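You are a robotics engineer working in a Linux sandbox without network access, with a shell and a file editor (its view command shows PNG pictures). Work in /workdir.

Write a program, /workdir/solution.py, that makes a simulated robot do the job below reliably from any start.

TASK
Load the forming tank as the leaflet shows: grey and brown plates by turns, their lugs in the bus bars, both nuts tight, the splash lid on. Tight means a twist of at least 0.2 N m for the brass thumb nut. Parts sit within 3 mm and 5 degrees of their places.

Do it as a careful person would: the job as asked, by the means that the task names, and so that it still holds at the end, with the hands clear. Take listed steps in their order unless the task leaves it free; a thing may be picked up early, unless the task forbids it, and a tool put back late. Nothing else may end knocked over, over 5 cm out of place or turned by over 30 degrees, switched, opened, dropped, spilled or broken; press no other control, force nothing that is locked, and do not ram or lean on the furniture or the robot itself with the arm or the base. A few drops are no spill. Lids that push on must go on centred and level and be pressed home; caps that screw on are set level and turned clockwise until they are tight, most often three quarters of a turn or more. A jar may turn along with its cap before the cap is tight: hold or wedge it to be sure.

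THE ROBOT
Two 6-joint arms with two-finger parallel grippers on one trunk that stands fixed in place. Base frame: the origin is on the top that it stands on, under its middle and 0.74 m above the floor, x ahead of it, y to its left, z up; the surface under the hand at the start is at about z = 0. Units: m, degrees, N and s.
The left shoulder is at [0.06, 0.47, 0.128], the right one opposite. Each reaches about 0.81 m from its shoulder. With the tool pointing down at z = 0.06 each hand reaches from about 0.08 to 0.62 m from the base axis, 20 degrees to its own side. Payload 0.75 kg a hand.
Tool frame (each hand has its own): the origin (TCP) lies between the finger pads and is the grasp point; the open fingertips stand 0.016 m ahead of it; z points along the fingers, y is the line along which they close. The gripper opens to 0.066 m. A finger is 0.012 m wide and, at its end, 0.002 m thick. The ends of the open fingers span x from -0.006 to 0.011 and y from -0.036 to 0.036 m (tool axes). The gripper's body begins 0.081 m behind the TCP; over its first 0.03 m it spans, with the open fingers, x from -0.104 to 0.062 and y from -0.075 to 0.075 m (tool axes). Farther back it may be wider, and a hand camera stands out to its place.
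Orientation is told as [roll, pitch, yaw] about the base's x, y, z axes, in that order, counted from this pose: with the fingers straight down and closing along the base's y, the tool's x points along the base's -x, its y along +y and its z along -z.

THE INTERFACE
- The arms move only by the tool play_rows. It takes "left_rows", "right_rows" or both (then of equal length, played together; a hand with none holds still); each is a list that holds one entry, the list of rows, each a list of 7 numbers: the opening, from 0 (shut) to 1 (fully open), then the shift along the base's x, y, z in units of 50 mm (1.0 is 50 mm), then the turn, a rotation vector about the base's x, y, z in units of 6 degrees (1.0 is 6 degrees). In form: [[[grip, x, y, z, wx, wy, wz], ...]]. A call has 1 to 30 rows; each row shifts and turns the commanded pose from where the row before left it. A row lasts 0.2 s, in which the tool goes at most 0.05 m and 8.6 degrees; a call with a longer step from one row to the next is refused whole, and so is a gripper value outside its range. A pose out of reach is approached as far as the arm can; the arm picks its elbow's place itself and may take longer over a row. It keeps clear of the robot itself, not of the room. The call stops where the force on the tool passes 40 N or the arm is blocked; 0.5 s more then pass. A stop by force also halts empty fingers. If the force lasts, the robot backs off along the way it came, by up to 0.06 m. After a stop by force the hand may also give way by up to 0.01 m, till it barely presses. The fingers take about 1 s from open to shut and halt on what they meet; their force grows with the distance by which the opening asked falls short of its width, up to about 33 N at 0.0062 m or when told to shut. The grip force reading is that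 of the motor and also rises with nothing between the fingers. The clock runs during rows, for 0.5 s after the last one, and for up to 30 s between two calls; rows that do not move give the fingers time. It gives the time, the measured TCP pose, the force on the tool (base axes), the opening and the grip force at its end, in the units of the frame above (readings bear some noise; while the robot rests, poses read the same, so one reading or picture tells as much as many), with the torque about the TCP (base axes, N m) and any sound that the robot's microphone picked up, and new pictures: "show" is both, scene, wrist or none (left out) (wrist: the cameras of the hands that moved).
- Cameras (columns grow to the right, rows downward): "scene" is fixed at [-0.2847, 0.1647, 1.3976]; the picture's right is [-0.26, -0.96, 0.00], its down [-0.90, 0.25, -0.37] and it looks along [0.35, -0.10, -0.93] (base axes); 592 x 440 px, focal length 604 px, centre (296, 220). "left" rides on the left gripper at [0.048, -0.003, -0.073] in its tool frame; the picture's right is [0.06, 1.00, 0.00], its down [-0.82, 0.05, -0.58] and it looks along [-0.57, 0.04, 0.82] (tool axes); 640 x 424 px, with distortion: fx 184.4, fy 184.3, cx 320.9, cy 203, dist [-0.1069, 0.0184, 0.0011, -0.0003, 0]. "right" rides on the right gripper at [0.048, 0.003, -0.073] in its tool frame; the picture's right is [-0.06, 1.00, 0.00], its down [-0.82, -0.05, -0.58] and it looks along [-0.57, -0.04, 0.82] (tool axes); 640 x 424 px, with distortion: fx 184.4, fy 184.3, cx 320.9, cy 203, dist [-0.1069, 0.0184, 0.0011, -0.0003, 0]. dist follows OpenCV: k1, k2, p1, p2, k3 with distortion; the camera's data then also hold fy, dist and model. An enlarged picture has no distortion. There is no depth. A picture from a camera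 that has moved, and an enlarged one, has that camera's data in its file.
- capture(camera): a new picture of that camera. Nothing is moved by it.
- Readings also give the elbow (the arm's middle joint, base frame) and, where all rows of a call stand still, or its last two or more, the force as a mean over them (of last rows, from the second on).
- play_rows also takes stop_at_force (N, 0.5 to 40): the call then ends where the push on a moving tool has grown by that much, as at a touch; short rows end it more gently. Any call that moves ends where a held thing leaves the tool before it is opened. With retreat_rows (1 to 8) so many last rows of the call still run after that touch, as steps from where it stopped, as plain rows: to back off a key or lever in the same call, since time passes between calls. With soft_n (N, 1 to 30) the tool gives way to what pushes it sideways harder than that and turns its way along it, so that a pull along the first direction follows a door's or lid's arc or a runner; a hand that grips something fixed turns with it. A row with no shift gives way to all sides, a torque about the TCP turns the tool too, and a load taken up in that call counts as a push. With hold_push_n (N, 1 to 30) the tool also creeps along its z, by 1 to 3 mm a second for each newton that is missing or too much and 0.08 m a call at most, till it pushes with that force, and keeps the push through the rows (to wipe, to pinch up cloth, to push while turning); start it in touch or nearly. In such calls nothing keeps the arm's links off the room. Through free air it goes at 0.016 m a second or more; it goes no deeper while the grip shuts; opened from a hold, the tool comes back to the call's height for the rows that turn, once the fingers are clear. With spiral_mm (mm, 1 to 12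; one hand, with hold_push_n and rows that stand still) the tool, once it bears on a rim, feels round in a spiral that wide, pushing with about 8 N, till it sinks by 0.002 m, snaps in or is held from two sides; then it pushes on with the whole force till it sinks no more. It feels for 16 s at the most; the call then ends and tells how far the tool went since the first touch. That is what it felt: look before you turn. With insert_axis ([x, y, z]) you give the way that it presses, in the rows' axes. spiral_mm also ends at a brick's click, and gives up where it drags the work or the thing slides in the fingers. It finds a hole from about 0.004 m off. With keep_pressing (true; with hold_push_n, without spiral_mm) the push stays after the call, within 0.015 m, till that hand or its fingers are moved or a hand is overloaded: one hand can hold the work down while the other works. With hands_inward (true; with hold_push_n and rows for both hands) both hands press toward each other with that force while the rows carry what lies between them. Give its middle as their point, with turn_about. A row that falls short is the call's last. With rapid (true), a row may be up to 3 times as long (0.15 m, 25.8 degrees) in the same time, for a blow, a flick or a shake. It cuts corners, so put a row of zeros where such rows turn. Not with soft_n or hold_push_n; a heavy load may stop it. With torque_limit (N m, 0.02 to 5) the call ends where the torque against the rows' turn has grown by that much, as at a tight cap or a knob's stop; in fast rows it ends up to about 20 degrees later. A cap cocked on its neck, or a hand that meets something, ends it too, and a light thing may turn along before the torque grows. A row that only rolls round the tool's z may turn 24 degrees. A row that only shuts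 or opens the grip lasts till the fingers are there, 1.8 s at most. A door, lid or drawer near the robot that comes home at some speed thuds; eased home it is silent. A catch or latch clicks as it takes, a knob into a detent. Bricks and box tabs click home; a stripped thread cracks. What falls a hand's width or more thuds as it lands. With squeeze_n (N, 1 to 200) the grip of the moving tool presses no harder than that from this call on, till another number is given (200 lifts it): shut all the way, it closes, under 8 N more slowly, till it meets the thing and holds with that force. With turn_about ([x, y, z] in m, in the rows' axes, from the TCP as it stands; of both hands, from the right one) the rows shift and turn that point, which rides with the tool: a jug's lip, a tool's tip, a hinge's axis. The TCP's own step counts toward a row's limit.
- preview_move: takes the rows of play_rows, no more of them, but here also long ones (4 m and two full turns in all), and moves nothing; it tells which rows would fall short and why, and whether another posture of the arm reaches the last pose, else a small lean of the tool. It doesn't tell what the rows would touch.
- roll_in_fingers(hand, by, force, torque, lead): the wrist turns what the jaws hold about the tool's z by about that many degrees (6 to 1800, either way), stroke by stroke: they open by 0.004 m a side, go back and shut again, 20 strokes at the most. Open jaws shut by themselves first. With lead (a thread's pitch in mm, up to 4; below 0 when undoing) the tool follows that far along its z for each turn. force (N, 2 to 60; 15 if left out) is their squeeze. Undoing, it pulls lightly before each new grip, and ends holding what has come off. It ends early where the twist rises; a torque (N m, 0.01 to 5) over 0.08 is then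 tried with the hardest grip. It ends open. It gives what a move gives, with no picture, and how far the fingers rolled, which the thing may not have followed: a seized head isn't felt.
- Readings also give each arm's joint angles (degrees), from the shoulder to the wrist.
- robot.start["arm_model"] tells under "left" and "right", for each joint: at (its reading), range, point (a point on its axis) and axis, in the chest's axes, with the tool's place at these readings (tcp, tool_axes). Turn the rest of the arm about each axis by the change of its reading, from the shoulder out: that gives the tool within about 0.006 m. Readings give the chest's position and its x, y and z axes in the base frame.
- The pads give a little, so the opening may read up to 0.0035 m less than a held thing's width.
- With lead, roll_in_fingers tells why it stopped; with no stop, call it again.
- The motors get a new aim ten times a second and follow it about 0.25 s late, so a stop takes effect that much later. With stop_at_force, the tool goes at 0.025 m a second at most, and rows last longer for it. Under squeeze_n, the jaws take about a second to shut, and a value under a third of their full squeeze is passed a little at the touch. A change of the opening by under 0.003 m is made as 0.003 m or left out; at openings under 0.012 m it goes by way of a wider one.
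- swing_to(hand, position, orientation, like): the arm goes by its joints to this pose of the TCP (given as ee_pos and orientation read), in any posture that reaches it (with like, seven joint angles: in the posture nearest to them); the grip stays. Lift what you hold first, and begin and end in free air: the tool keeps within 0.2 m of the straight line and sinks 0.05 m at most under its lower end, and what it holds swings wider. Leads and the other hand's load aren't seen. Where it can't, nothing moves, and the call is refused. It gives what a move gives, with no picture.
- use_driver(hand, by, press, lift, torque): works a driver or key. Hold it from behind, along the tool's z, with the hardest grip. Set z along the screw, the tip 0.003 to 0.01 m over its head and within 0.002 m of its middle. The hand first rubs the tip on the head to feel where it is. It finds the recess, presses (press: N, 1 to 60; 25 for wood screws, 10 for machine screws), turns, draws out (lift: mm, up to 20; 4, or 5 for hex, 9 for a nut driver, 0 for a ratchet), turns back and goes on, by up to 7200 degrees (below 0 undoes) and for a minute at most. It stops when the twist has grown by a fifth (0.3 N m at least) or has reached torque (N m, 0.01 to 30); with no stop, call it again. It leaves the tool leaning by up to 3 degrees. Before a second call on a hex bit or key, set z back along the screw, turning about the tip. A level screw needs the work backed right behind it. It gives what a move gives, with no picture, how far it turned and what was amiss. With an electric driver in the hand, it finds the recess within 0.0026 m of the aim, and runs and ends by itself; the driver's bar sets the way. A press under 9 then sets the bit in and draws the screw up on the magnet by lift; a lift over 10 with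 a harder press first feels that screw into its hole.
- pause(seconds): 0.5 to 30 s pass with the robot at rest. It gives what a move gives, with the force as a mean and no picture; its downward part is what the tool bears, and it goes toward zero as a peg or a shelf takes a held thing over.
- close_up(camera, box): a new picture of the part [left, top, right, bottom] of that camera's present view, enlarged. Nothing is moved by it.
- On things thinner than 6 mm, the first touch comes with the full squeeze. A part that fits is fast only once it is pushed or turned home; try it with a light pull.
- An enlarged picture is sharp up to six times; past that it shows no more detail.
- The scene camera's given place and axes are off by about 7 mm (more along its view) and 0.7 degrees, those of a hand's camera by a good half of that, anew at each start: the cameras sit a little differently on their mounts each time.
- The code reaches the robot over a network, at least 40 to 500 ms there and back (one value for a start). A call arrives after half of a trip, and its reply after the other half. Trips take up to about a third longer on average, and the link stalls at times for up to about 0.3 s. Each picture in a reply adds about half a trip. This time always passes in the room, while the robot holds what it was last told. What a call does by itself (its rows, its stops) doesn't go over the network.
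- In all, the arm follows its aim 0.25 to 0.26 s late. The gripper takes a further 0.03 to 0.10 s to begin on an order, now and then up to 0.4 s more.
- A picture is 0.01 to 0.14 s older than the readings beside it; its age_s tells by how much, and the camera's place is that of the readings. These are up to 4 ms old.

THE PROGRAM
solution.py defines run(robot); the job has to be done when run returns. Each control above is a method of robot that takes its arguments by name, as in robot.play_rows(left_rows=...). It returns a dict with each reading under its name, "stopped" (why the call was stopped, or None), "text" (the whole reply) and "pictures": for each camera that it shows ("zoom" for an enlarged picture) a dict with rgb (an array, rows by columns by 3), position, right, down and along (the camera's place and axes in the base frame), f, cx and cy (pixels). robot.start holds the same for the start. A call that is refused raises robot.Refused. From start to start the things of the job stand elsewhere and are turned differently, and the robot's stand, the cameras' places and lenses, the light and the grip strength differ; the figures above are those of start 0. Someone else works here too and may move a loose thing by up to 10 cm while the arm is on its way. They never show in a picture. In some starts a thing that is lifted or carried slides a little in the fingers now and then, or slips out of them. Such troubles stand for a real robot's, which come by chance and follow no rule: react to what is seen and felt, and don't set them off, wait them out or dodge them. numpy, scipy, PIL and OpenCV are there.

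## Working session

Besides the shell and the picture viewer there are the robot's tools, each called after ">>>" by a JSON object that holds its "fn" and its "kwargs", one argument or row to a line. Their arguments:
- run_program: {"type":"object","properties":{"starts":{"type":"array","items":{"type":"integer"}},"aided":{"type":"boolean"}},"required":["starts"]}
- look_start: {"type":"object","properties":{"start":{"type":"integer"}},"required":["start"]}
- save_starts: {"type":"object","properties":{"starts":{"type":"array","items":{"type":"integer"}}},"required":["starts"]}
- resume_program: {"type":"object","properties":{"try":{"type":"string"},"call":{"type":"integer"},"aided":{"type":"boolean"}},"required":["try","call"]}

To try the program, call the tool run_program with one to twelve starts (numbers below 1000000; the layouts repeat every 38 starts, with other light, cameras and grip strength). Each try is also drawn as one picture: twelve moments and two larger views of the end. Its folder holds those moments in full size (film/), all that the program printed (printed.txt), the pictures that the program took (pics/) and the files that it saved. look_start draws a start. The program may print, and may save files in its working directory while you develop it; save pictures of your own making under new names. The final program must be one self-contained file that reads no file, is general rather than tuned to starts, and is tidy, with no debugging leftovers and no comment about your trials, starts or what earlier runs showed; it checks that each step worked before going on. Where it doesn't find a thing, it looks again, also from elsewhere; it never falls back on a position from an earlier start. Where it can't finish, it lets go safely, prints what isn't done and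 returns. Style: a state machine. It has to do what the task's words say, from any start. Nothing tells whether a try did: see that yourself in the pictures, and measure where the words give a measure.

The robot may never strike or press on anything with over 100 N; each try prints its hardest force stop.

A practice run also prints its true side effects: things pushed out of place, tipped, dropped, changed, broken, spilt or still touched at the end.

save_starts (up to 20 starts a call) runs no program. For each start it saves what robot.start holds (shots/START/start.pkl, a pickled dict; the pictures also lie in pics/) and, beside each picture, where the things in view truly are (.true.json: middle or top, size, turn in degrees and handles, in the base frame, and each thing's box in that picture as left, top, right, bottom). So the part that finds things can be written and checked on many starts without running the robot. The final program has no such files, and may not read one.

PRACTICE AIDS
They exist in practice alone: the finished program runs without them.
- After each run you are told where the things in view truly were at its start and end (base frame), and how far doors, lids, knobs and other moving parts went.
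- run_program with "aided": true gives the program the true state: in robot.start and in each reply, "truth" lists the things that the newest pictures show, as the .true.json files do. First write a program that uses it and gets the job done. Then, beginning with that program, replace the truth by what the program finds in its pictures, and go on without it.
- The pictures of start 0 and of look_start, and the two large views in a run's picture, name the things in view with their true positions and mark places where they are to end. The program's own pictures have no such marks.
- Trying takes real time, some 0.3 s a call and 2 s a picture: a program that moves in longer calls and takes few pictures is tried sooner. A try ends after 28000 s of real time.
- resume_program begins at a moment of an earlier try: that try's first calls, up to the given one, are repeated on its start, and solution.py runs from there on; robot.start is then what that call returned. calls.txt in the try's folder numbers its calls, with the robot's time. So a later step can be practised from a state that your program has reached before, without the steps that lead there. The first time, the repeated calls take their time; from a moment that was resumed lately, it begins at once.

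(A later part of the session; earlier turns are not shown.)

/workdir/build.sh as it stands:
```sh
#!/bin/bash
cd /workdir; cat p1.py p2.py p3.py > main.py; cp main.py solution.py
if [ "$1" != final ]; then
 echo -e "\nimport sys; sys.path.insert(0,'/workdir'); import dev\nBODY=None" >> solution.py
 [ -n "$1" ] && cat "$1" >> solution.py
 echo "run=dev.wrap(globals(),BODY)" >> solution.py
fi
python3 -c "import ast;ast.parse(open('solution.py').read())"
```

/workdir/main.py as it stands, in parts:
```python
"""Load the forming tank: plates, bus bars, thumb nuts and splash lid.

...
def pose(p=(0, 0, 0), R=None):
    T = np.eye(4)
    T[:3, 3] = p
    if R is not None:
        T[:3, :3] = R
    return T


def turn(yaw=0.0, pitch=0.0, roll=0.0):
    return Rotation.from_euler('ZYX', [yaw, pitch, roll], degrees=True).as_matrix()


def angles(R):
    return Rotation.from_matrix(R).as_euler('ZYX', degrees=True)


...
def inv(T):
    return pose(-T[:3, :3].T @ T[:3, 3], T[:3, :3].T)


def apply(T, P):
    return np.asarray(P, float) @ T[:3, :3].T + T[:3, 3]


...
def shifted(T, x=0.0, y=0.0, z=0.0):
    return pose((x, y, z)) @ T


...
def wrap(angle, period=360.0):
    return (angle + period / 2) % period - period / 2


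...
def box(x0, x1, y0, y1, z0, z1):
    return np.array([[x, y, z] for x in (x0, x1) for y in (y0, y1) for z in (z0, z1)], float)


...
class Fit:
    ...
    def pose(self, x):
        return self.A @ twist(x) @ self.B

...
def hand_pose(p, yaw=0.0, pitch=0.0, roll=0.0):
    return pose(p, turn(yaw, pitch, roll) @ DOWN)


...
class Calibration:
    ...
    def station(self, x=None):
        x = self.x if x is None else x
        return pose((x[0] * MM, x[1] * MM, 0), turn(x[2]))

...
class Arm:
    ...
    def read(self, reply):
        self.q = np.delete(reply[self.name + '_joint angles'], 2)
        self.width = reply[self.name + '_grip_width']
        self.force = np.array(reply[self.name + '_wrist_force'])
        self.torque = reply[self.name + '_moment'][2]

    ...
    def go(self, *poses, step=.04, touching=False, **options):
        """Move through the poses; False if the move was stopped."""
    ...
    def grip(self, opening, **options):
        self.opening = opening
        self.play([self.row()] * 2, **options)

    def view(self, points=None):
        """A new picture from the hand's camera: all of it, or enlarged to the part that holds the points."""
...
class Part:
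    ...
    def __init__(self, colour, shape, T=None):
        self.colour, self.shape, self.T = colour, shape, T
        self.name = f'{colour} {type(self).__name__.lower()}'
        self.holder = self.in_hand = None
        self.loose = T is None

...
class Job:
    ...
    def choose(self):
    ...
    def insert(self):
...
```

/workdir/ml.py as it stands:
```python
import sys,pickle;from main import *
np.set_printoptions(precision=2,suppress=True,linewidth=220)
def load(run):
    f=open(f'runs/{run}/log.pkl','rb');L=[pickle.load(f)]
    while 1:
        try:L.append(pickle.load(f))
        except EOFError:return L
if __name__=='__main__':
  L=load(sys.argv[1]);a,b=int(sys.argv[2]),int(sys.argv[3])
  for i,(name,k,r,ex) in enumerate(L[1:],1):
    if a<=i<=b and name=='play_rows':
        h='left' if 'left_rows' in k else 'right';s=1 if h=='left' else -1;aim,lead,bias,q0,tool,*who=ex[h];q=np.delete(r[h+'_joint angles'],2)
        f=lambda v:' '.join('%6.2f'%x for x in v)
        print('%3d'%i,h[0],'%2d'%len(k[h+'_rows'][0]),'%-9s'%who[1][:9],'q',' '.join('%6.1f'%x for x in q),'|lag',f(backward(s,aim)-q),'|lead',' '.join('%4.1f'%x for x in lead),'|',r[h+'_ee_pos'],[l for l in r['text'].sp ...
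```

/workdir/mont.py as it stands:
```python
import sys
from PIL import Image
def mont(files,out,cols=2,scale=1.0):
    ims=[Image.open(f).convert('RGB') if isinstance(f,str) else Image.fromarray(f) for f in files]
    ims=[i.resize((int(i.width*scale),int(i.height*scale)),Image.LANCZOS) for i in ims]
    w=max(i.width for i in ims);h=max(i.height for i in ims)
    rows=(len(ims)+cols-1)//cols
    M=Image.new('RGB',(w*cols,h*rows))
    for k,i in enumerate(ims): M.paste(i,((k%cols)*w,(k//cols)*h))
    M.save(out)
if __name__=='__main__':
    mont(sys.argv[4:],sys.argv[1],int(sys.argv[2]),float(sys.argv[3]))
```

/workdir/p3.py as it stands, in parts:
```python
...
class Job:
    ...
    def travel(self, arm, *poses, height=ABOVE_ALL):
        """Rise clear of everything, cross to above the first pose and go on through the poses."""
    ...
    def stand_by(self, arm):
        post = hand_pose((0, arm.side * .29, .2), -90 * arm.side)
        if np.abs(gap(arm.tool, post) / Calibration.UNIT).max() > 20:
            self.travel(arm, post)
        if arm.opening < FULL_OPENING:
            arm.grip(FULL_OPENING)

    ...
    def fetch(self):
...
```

View /workdir/v/a.png

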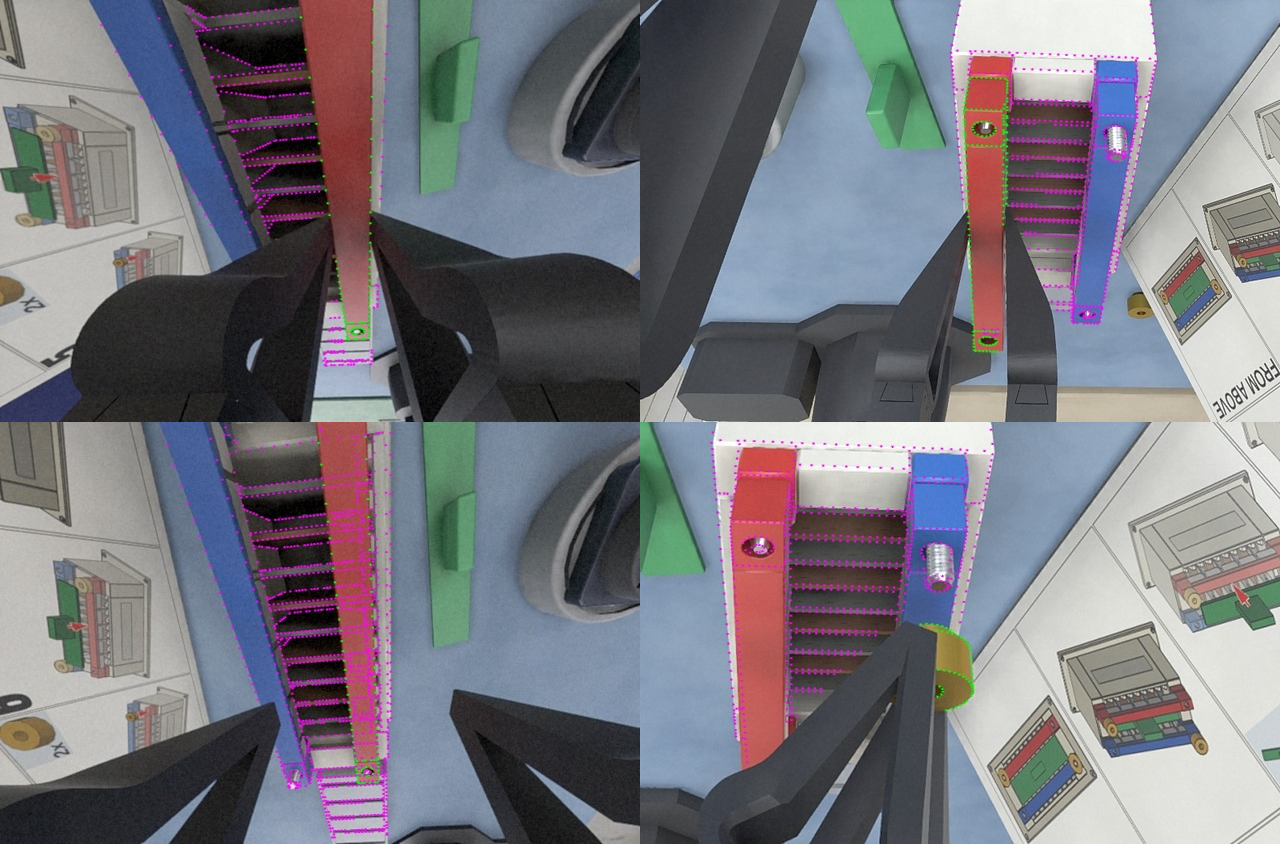

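```bash
cd /workdir && awk '$1>=288 && $1<=335' runs/015_start1/fits.txt | grep -v "look<watch"| cut -c1-190; awk '$1>=281 && $1<=290' runs/015_start10/fits.txt | cut -c1-190; grep -E "MOVE.*bar" runs/015_start1/printed.txt;  python3 mont.py v/a.png 2 1 runs/015_start1/fits/0297.jpg runs/015_start1/fits/0309.jpg runs/015_start10/fits/028[23].jpg runs/015_start10/fits/0290.jpg
```

```text
290 look<fetch [290] [0.71] [193] x [-0.63  0.8   0.91 -0.15 -0.25  0.25] sig [1.56 1.5  2.02 0.4  0.44 0.45] left [0.45 0.6  0.84 0.26 0.28 0.24] 0.3s
290 spot<fetch [290] [0.72] [89] x [ 1.09 -0.02 -0.56  0.    0.06  0.24] sig [21.1  4.   3.   0.7  0.7  2.5] left [0.81 0.3  1.24 0.7  0.55 0.23] 0.1s
297 measure<watch [296, 297] [0.74 0.41] [78, 169] x [ 1.58 -0.35 -0.72  0.03 -1.52  0.13] sig [3.  1.  2.5 0.3 2.  0.7] left [0.15 0.08 0.17 0.29 0.12 0.08] 0.1s
303 measure<watch [302, 303] [0.71 0.45] [70, 172] x [ 3.38 -0.25  1.2   0.   -1.92  0.36] sig [3.  1.  2.5 0.3 2.  0.7] left [0.72 0.09 0.27 0.29 0.11 0.09] 0.1s
309 measure<watch [308, 309] [0.76 0.41] [69, 170] x [ 4.42 -0.05 -0.44  0.01  0.47 -0.07] sig [3.  1.  2.5 0.3 2.  0.7] left [0.78 0.09 0.29 0.29 0.11 0.08] 0.1s
313 measure<watch [312, 313] [0.79 0.72] [74, 159] x [ 9.04 -0.19  0.53  0.06  1.55  0.07] sig [3.  1.  2.5 0.3 2.  0.7] left [0.69 0.08 0.26 0.28 0.09 0.07] 0.2s
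318 measure<watch [317, 318] [0.78 0.75] [73, 165] x [-0.29 -0.25 -0.34  0.07  0.07  0.12] sig [3.  1.  2.5 0.3 2.  0.7] left [0.62 0.08 0.25 0.28 0.09 0.07] 0.1s
324 measure<watch [323, 324] [0.73 0.76] [72, 166] x [ 1.   -0.4   0.45  0.   -0.1   0.26] sig [3.  1.  2.5 0.3 2.  0.7] left [0.62 0.08 0.26 0.28 0.09 0.07] 0.1s
330 measure<watch [329, 330] [0.75 0.78] [73, 161] x [ 0.33 -0.36  0.03  0.07  0.1   0.23] sig [3.  1.  2.5 0.3 2.  0.7] left [0.6  0.07 0.24 0.28 0.09 0.07] 0.1s
334 measure<watch [333, 334] [0.65 0.76] [71, 167] x [-0.27 -0.53  0.09  0.02 -1.35  0.39] sig [3.  1.  2.5 0.3 2.  0.7] left [0.55 0.07 0.24 0.28 0.09 0.06] 0.3s
283 look<fetch [283] [0.76] [142] x [ 0.37 -1.26 -1.23 -0.01 -0.05  0.13] sig [1.53 1.67 1.94 0.42 0.38 0.43] left [0.69 0.66 0.95 0.27 0.28 0.21] 0.2s
283 spot<fetch [283] [0.71] [108] x [-2.2   0.06 -0.93  0.    0.31  0.1 ] sig [17.12  4.    3.    0.7   0.7   2.5 ] left [0.51 0.27 1.11 0.7  0.63 0.19] 0.1s
289 look<watch [289] [0.73] [347] x [-0.76 -1.37  0.59 -0.24 -0.04 -0.06] sig [1.73 1.4  2.25 0.42 0.4  0.42] left [0.43 0.23 0.35 0.12 0.32 0.16] 0.2s
290 look<watch [290] [0.74] [747] x [-1.42 -1.36 -0.51  0.04 -0.11 -0.16] sig [1.48 1.43 2.01 0.41 0.42 0.42] left [0.43 0.5  0.51 0.05 0.16 0.07] 0.3s
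290 measure<watch [289, 290] [0.84 0.6 ] [85, 167] x [-6.29 -0.34  0.99  0.02  0.9   0.12] sig [3.  1.  2.5 0.3 2.  0.7] left [0.42 0.09 0.18 0.29 0.1  0.08] 0.1s
[287 441s] MOVE left blue bar -> blue bar 6.6 [-90. -28.  -0.] 0
[338 498s] MOVE right red bar -> red bar 0.0 [90.  0.  0.] 0
[362 528s] MOVE right brass nut -> nut on the blue bar 7.5 [ 60. -15.   0.] 180
[450 682s] MOVE right brass nut -> nut on the red bar 0.0 [60.  0.  0.] 180
```

View /workdir/v/a.png

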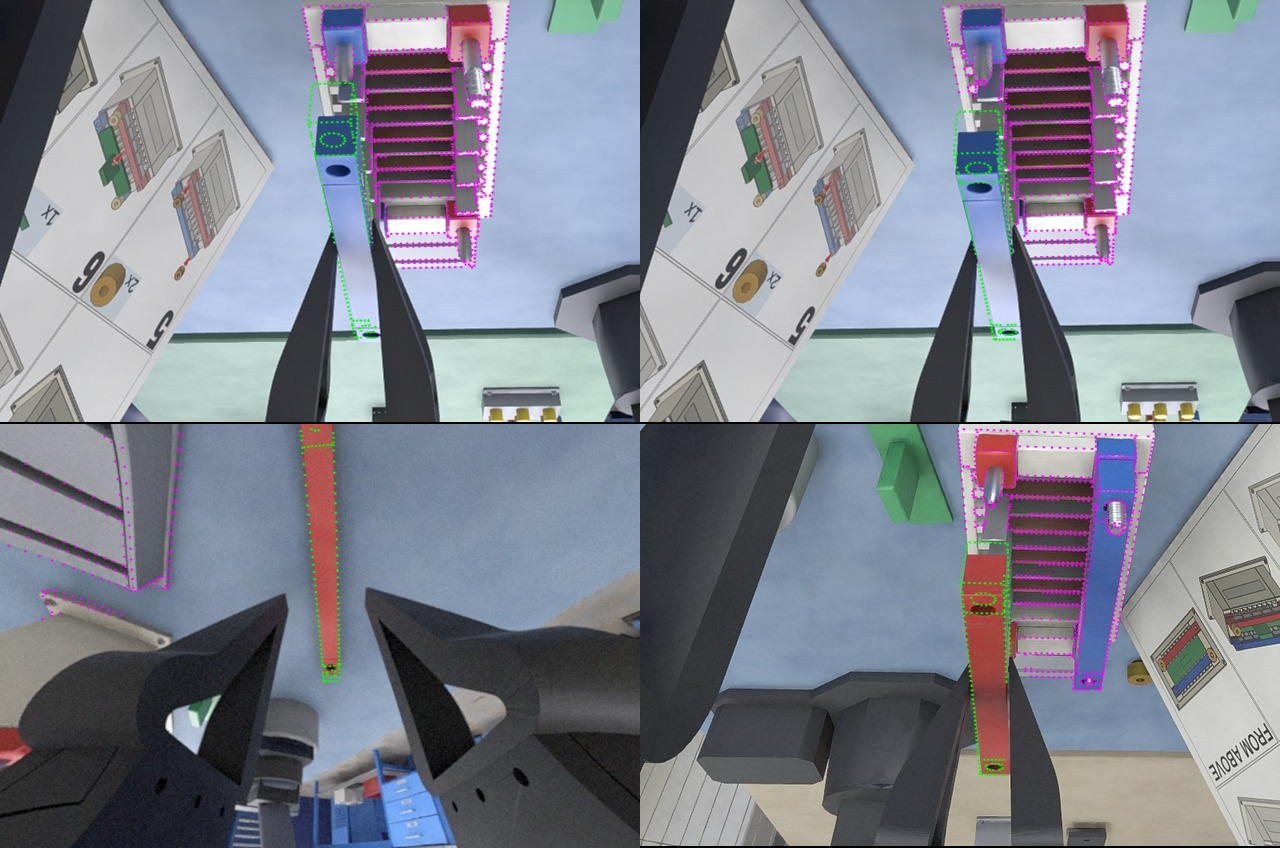

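```bash
cd /workdir && cat > t1.py <<'E'
import sys,glob,cloud,pickle,numpy as np
np.set_printoptions(precision=1,suppress=True,linewidth=200)
G={'__name__':'sol'};exec(compile(open('main.py').read(),'main.py','exec'),G);globals().update({k:v for k,v in G.items() if k!='__name__'})
from ml import load
for run,c in (('015_start0',(.31,.03)),('015_start1',(.31,-.07)),('015_start2',(.26,-.02)),('015_start10',(.21,.03))):
    L=load(run);tr={}
    for r in [L[0]]+[x[2] for x in L[1:30]]:
        for t in r.get('truth') or []: tr.setdefault(t['name'],t)
    first=cloud.load(G,sorted(glob.glob(f'runs/{run}/ck/*choose.pkl'))[0])
    for f in sorted(glob.glob(f'runs/{run}/ck/*insert.pkl')):
        j=cloud.load(G,f);p=j.move.part
        if isinstance(p,(Bar,Lid)):
            t=tr[p.colour+' bus bar' if isinstance(p,Bar) else 'splash lid'];T=pose((t['centre'][0]-c[0],t['centre'][1]-c[1],0),turn(t['yaw']))
            p0=first.parts[j.parts.index(p)]
            e=lambda A:np.r_[(inv(T)@A)[:3,3]*1e3,wrap(angles((inv(T)@A)[:3,:3]),180)]
            print(run,f[-15:],p.name,'first',e(p0.T),'hover',e(p.T),'in hand',p.in_hand[:3,3]*1e3,angles(p.in_hand[:3,:3]))
E
python3 t1.py; python3 ml.py 015_start1 338 348 | cut -c1-200;  python3 ml.py 015_start10 281 288 | cut -c1-200
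```

```text
015_start0 0255_insert.pkl blue bar first [-0.74 -3.65  1.68  0.62  0.   -0.05] hover [-6.02  2.9  -3.5  -0.18 -0.06  0.  ] in hand [-0.38  0.   21.12] [ -0.     0.06 180.  ]
015_start0 0279_insert.pkl red bar first [ 5.24  0.64 -1.88  2.34 -0.16  0.13] hover [-1.5  -0.25 -0.09  0.31 -0.07 -0.01] in hand [ 0.48  0.   19.03] [-180.     -9.51  180.  ]
015_start1 0295_insert.pkl blue bar first [ 2.59 -1.05  0.08  0.15 -0.06 -0.08] hover [15.52 -0.8  -0.56 -0.67  0.06  0.  ] in hand [ 4.49  0.   20.93] [ -0.    28.05 180.  ]
015_start1 0346_insert.pkl red bar first [-0.1  -0.14 -0.13 -0.37  0.08 -0.04] hover [-0.38  0.42 -0.12 -0.38 -0.   -0.  ] in hand [ 0.01  0.   18.84] [-180.     0.1  180. ]
015_start1 0539_insert.pkl green lid first [-0.93 -0.96 -0.88  0.28  0.14  0.01] hover [-0.81  0.64  0.94  0.14  0.22 -0.38] in hand [ 4.79  0.   37.92] [-180.     -9.98  180.  ]
015_start2 0250_insert.pkl blue bar first [-2.32  0.3   0.35  0.48  0.02  0.14] hover [-9.04  2.84 -1.29  0.06 -0.01  0.  ] in hand [ 1.6   0.   20.02] [  -0.     10.19 -180.  ]
015_start2 0279_insert.pkl red bar first [-0.4  -0.15  0.27 -0.64 -0.02  0.14] hover [ 0.57  0.65  0.4  -0.38  0.02 -0.01] in hand [-2.02  0.   19.36] [-180.      0.11 -180.  ]
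015_start10 0265_insert.pkl blue bar first [ 2.22  0.53  0.87  0.64 -0.02 -0.01] hover [-0.04  0.13 -1.56  0.28  0.21  0.03] in hand [-1.26  0.   21.13] [  0.    -0.31 180.  ]
015_start10 0288_insert.pkl red bar first [-2.   -0.28  0.54 -0.66  0.03  0.08] hover [-10.51  -0.88  -0.93  -0.42   0.31   0.  ] in hand [ 2.01  0.   20.03] [ 180.     -0.22 -180.  ]
339 l  9 travel    q   43.8   -1.5   97.6    3.2   84.2  -42.3 |lag  -0.01  -1.22  -0.68  -0.36   0.55  -0.46 |lead -1.0 -1.0  1.0 -1.0  1.0 -1.0 | [0.3042, 0.2202, 0.198] 
340 r  9 travel    q   51.7  -28.0  149.3    0.6   55.7  -23.9 |lag  -0.15   0.42  -0.71   0.17   0.19  -0.14 |lead  1.0  1.0  1.0  1.0 -1.0  1.0 | [0.169, -0.3291, 0.0655] 
342 r  4 settle    q   52.2  -24.0  152.0    0.7   49.0  -23.5 |lag   0.25  -0.01  -0.23  -0.07  -0.06   0.55 |lead  1.0  1.0  1.0  0.6 -1.0  1.0 | [0.1691, -0.3269, 0.0425] 
343 r  3 fetch     q   52.2  -20.0  153.8    0.7   43.2  -23.5 |lag   0.25  -0.13   0.11  -0.26  -0.25   0.56 |lead  1.0  1.0  1.0 -0.9 -1.0  1.0 | [0.1694, -0.3261, 0.0234] 
344 r  2 settle    q   52.2  -19.6  154.1    0.7   42.5  -23.5 |lag   0.25  -0.10   0.00  -0.27  -0.17   0.56 |lead  1.0  1.0  1.0 -1.0 -1.0  1.0 | [0.1691, -0.3266, 0.0213] 
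345 r  2 fetch     q   52.3  -19.3  154.1    0.7   42.3  -23.5 |lag   0.04  -0.37   0.01  -0.18   0.01   0.31 |lead  1.0  1.0  1.0 -1.0 -1.0  1.0 | [0.1691, -0.3266, 0.0199] 
346 r 20 travel    q   61.7   19.9   75.8    0.1   81.8  -27.7 |lag   0.23  -0.58  -0.14   0.36  -0.54  -0.20 |lead  1.0  1.0  1.0 -0.6 -1.0  1.0 | [0.2805, -0.0602, 0.1608] 
281 l  9 travel    q   43.6  -27.7  121.6    0.4   85.7  -45.3 |lag   0.39  -0.85   0.11   0.10   0.18   0.22 |lead -1.0 -1.0  1.0  0.9  1.0 -1.0 | [0.2142, 0.321, 0.2015] 
282 r 10 travel    q   93.3   -9.3  133.2   -2.7   56.4  -30.2 |lag  -0.22  -0.27   0.03   0.36  -0.23  -0.23 |lead  1.0  1.0  1.0  1.0 -1.0  0.1 | [0.0533, -0.2117, 0.0666] 
284 r  4 settle    q   94.1   -4.6  134.9   -2.8   49.9  -29.4 |lag   0.04  -0.16  -0.06   0.34  -0.19  -0.16 |lead  1.0  1.0  1.0  1.0 -1.0  1.0 | [0.0487, -0.2063, 0.0381] 
285 r  3 fetch     q   94.1   -1.9  136.8   -2.2   45.2  -30.3 |lag   0.02   0.18  -0.40  -0.25  -0.06   0.43 |lead  0.7  1.0  1.0  1.0 -1.0 -1.0 | [0.047, -0.2082, 0.0184] 
286 r  2 settle    q   94.1   -0.8  136.1   -2.6   45.2  -29.7 |lag  -0.01  -0.60  -0.46  -0.09  -0.52   0.13 |lead  0.4  1.0 -1.0 -1.0 -1.0  1.0 | [0.0475, -0.205, 0.0164] 
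287 r  2 fetch     q   94.1   -0.8  136.0   -2.8   45.0  -29.3 |lag   0.01  -0.36  -0.61   0.09  -0.13  -0.26 |lead  0.4  1.0 -1.0 -1.0 -1.0  1.0 | [0.0477, -0.2042, 0.0162] 
288 r 23 travel    q   77.0   34.9   51.7   -2.6   93.5  -15.2 |lag   0.14  -1.72   0.66   0.13  -0.86   0.31 |lead  1.0 -0.2  1.0  0.7 -1.0  1.0 | [0.1859, 0.0345, 0.1584] 
```

```bash
cd /workdir && ls runs/015_start1/ck | tr '\n' ' ' && sed -n 336,341p runs/015_start1/calls.txt | cut -c1-150 && cat > b4.py <<'E'
CK='/workdir/runs/015_start1/ck/0338_choose.pkl'
def BODY(job):
    job.choose();job.fetch()
    L,R=job.arms;bar=job.move.part
    job.travel(L,hand_pose((0,.05,.2),-115,-25))
    for k in range(6):
        R.go(shifted(R.tool,z=.026),step=.02,touching=True)
        v=L.view(apply(inv(job.calibration.station()),box(0,.25,-.55,-.25,0,.25)))
        cv2.imwrite('step%d.png'%k,v.rgb[...,::-1]);print(bar.pose()[2,3],R.force,R.width,[t for t in job.robot.truth if 'red bus' in t['name']])
    r=job.robot.close_up(camera='scene',box=[440,170,592,330]);cv2.imwrite('step6.png',r['pictures']['zoom']['rgb'][...,::-1])
    job.stand_by(L);L.grip(0);print('empty',L.width);L.grip(0);print('empty',L.width)
E
./build.sh b4.py
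```

```text
0012_choose.pkl 0020_insert.pkl 0033_choose.pkl 0042_insert.pkl 0055_choose.pkl 0064_insert.pkl 0080_choose.pkl 0092_insert.pkl 0111_choose.pkl 0121_insert.pkl 0134_choose.pkl 0142_insert.pkl 0159_choose.pkl 0170_insert.pkl 0183_choose.pkl 0191_insert.pkl 0206_choose.pkl 0215_insert.pkl 0225_choose.pkl 0232_insert.pkl 0245_choose.pkl 0253_insert.pkl 0263_choose.pkl 0271_insert.pkl 0287_choose.pkl 0295_insert.pkl 0338_choose.pkl 0346_insert.pkl 0362_choose.pkl 0369_insert.pkl 0382_choose.pkl 0382_tighten.pkl 0450_choose.pkl 0459_insert.pkl 0472_choose.pkl 0472_tighten.pkl 0532_choose.pkl 0539_insert.pkl 0565_choose.pkl 336 496.3 s play_rows
337 497.9 s play_rows
338 498.0 s close_up
339 501.0 s play_rows
340 503.4 s play_rows
341 503.5 s capture
```

>>> {"fn": "resume_program", "kwargs": {
  "try": "015_start1",
  "call": 338,
  "aided": true
}}

```text
start 1: the program ran to its end; ended at 524 s after 23 calls; force stops 0; side effects: ft bar red is still touched; picture: runs/016_start1/film.png
truly, at the start (base frame, m): small negative plate middle [0.305, 0.256, 0.058], turned -90.0 degrees; small negative plate middle [0.305, 0.225, 0.058], turned 90.0 degrees; small negative plate middle [0.305, 0.188, 0.058], turned -90.0 degrees; small negative plate middle [0.305, 0.154, 0.058], turned 90.0 degrees; small negative plate middle [0.305, 0.123, 0.058], turned -90.0 degrees; small positive plate middle [0.305, -0.271, 0.058], turned -90.0 degrees; small positive plate middle [0.305, -0.302, 0.058], turned 90.0 degrees; small positive plate middle [0.305, -0.339, 0.058], turned -90.0 degrees; small positive plate middle [0.305, -0.373, 0.058], turned 90.0 degrees; red bus bar middle [0.172, -0.337, 0.008], turned 76.0 degrees; blue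 bus bar middle [0.162, 0.272, 0.008], turned -116.0 degrees; splash lid middle [0.195, -0.103, 0.02], turned 86.0 degrees; brass thumb nut middle [0.252, -0.458, 0.008], turned -166.0 degrees; brass thumb nut middle [0.401, -0.429, 0.008], turned -104.0 degrees
truly, at the end (base frame, m): small negative plate middle [0.309, -0.006, 0.06], turned -90.0 degrees; small negative plate middle [0.309, -0.039, 0.06], turned -90.0 degrees; small negative plate middle [0.311, -0.102, 0.06], turned -90.0 degrees; small negative plate middle [0.31, -0.07, 0.06], turned -90.0 degrees; small negative plate middle [0.309, -0.134, 0.06], turned -90.0 degrees; small positive plate middle [0.31, -0.086, 0.06], turned 90.0 degrees; small positive plate middle [0.309, -0.054, 0.06], turned 90.0 degrees; small positive plate middle [0.31, -0.118, 0.06], turned 90.0 degrees; small positive plate middle [0.309, -0.022, 0.06], turned 90.0 degrees; red bus bar middle [0.18, -0.335, 0.155], turned 82.0 degrees; blue bus bar middle [0.337, -0.07, 0.111], turned -90.0 degrees; splash lid middle [0.195, -0.103, 0.02], turned 86.0 degrees; brass thumb nut middle [0.252, -0.458, 0.008], turned -166.0 degrees; brass thumb nut middle [0.401, -0.429, 0.008], turned -104.0 degrees; tank leaflet middle [0.56, -0.044, 0.133], turned -79.0 degrees
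[0 498s] MOVE right red bar -> red bar 0.0 [90.  0.  0.] 0
[6 508s] grip 0.0158 [-0.8 -0.5  0.8  0.1  0.3  0.3]
[9 511s] 0.024017946677589677 [  1.8   1.3 -13.2] 0.0158 [{'name': 'red bus bar', 'centre': [0.172, -0.336, 0.032], 'size': [0.206, 0.016, 0.016], 'yaw': 76.0, 'tilt': 4, 'foot_top_z': [0.016, 0.048]}]
[11 513s] 0.049258699508438294 [  4.2  -1.9 -10.5] 0.016 [{'name': 'red bus bar', 'centre': [0.175, -0.337, 0.058], 'size': [0.206, 0.016, 0.016], 'yaw': 79.0, 'tilt': 22, 'foot_top_z': [0.011, 0.104]}]
[13 514s] 0.07405885129598322 [  4.8   0.  -11.4] 0.0158 [{'name': 'red bus bar', 'centre': [0.179, -0.336, 0.083], 'size': [0.206, 0.016, 0.016], 'yaw': 81.0, 'tilt': 35, 'foot_top_z': [0.016, 0.149]}]
[15 516s] 0.09781701637936592 [ 3.1  0.  -9.2] 0.0158 [{'name': 'red bus bar', 'centre': [0.18, -0.335, 0.107], 'size': [0.206, 0.016, 0.016], 'yaw': 81.0, 'tilt': 41, 'foot_top_z': [0.033, 0.181]}]
[17 517s] 0.121708012659857 [ 2.1  1.4 -9.8] 0.0158 [{'name': 'red bus bar', 'centre': [0.18, -0.336, 0.13], 'size': [0.206, 0.016, 0.016], 'yaw': 82.0, 'tilt': 41, 'foot_top_z': [0.056, 0.205]}]
[19 519s] 0.14537174522671406 [-0.1  0.8 -8.2] 0.0158 [{'name': 'red bus bar', 'centre': [0.18, -0.336, 0.154], 'size': [0.206, 0.016, 0.016], 'yaw': 82.0, 'tilt': 41, 'foot_top_z': [0.08, 0.228]}]
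[22 523s] empty 0.0
[23 524s] empty 0.0
real 34 s, in calls 34 s, cpu 2 s, calls 23, cal [306.26 -69.45  -0.3    1.43  -0.    -0.34  -3.17   0.09  -2.34  -0.36   0.42  -0.46  -0.66   3.15  -0.12]
```

```bash
cd /workdir && python3 mont.py v/a.png 2 1 runs/016_start1/step{0,2,4,6}.png
```

```text
(no output)
```

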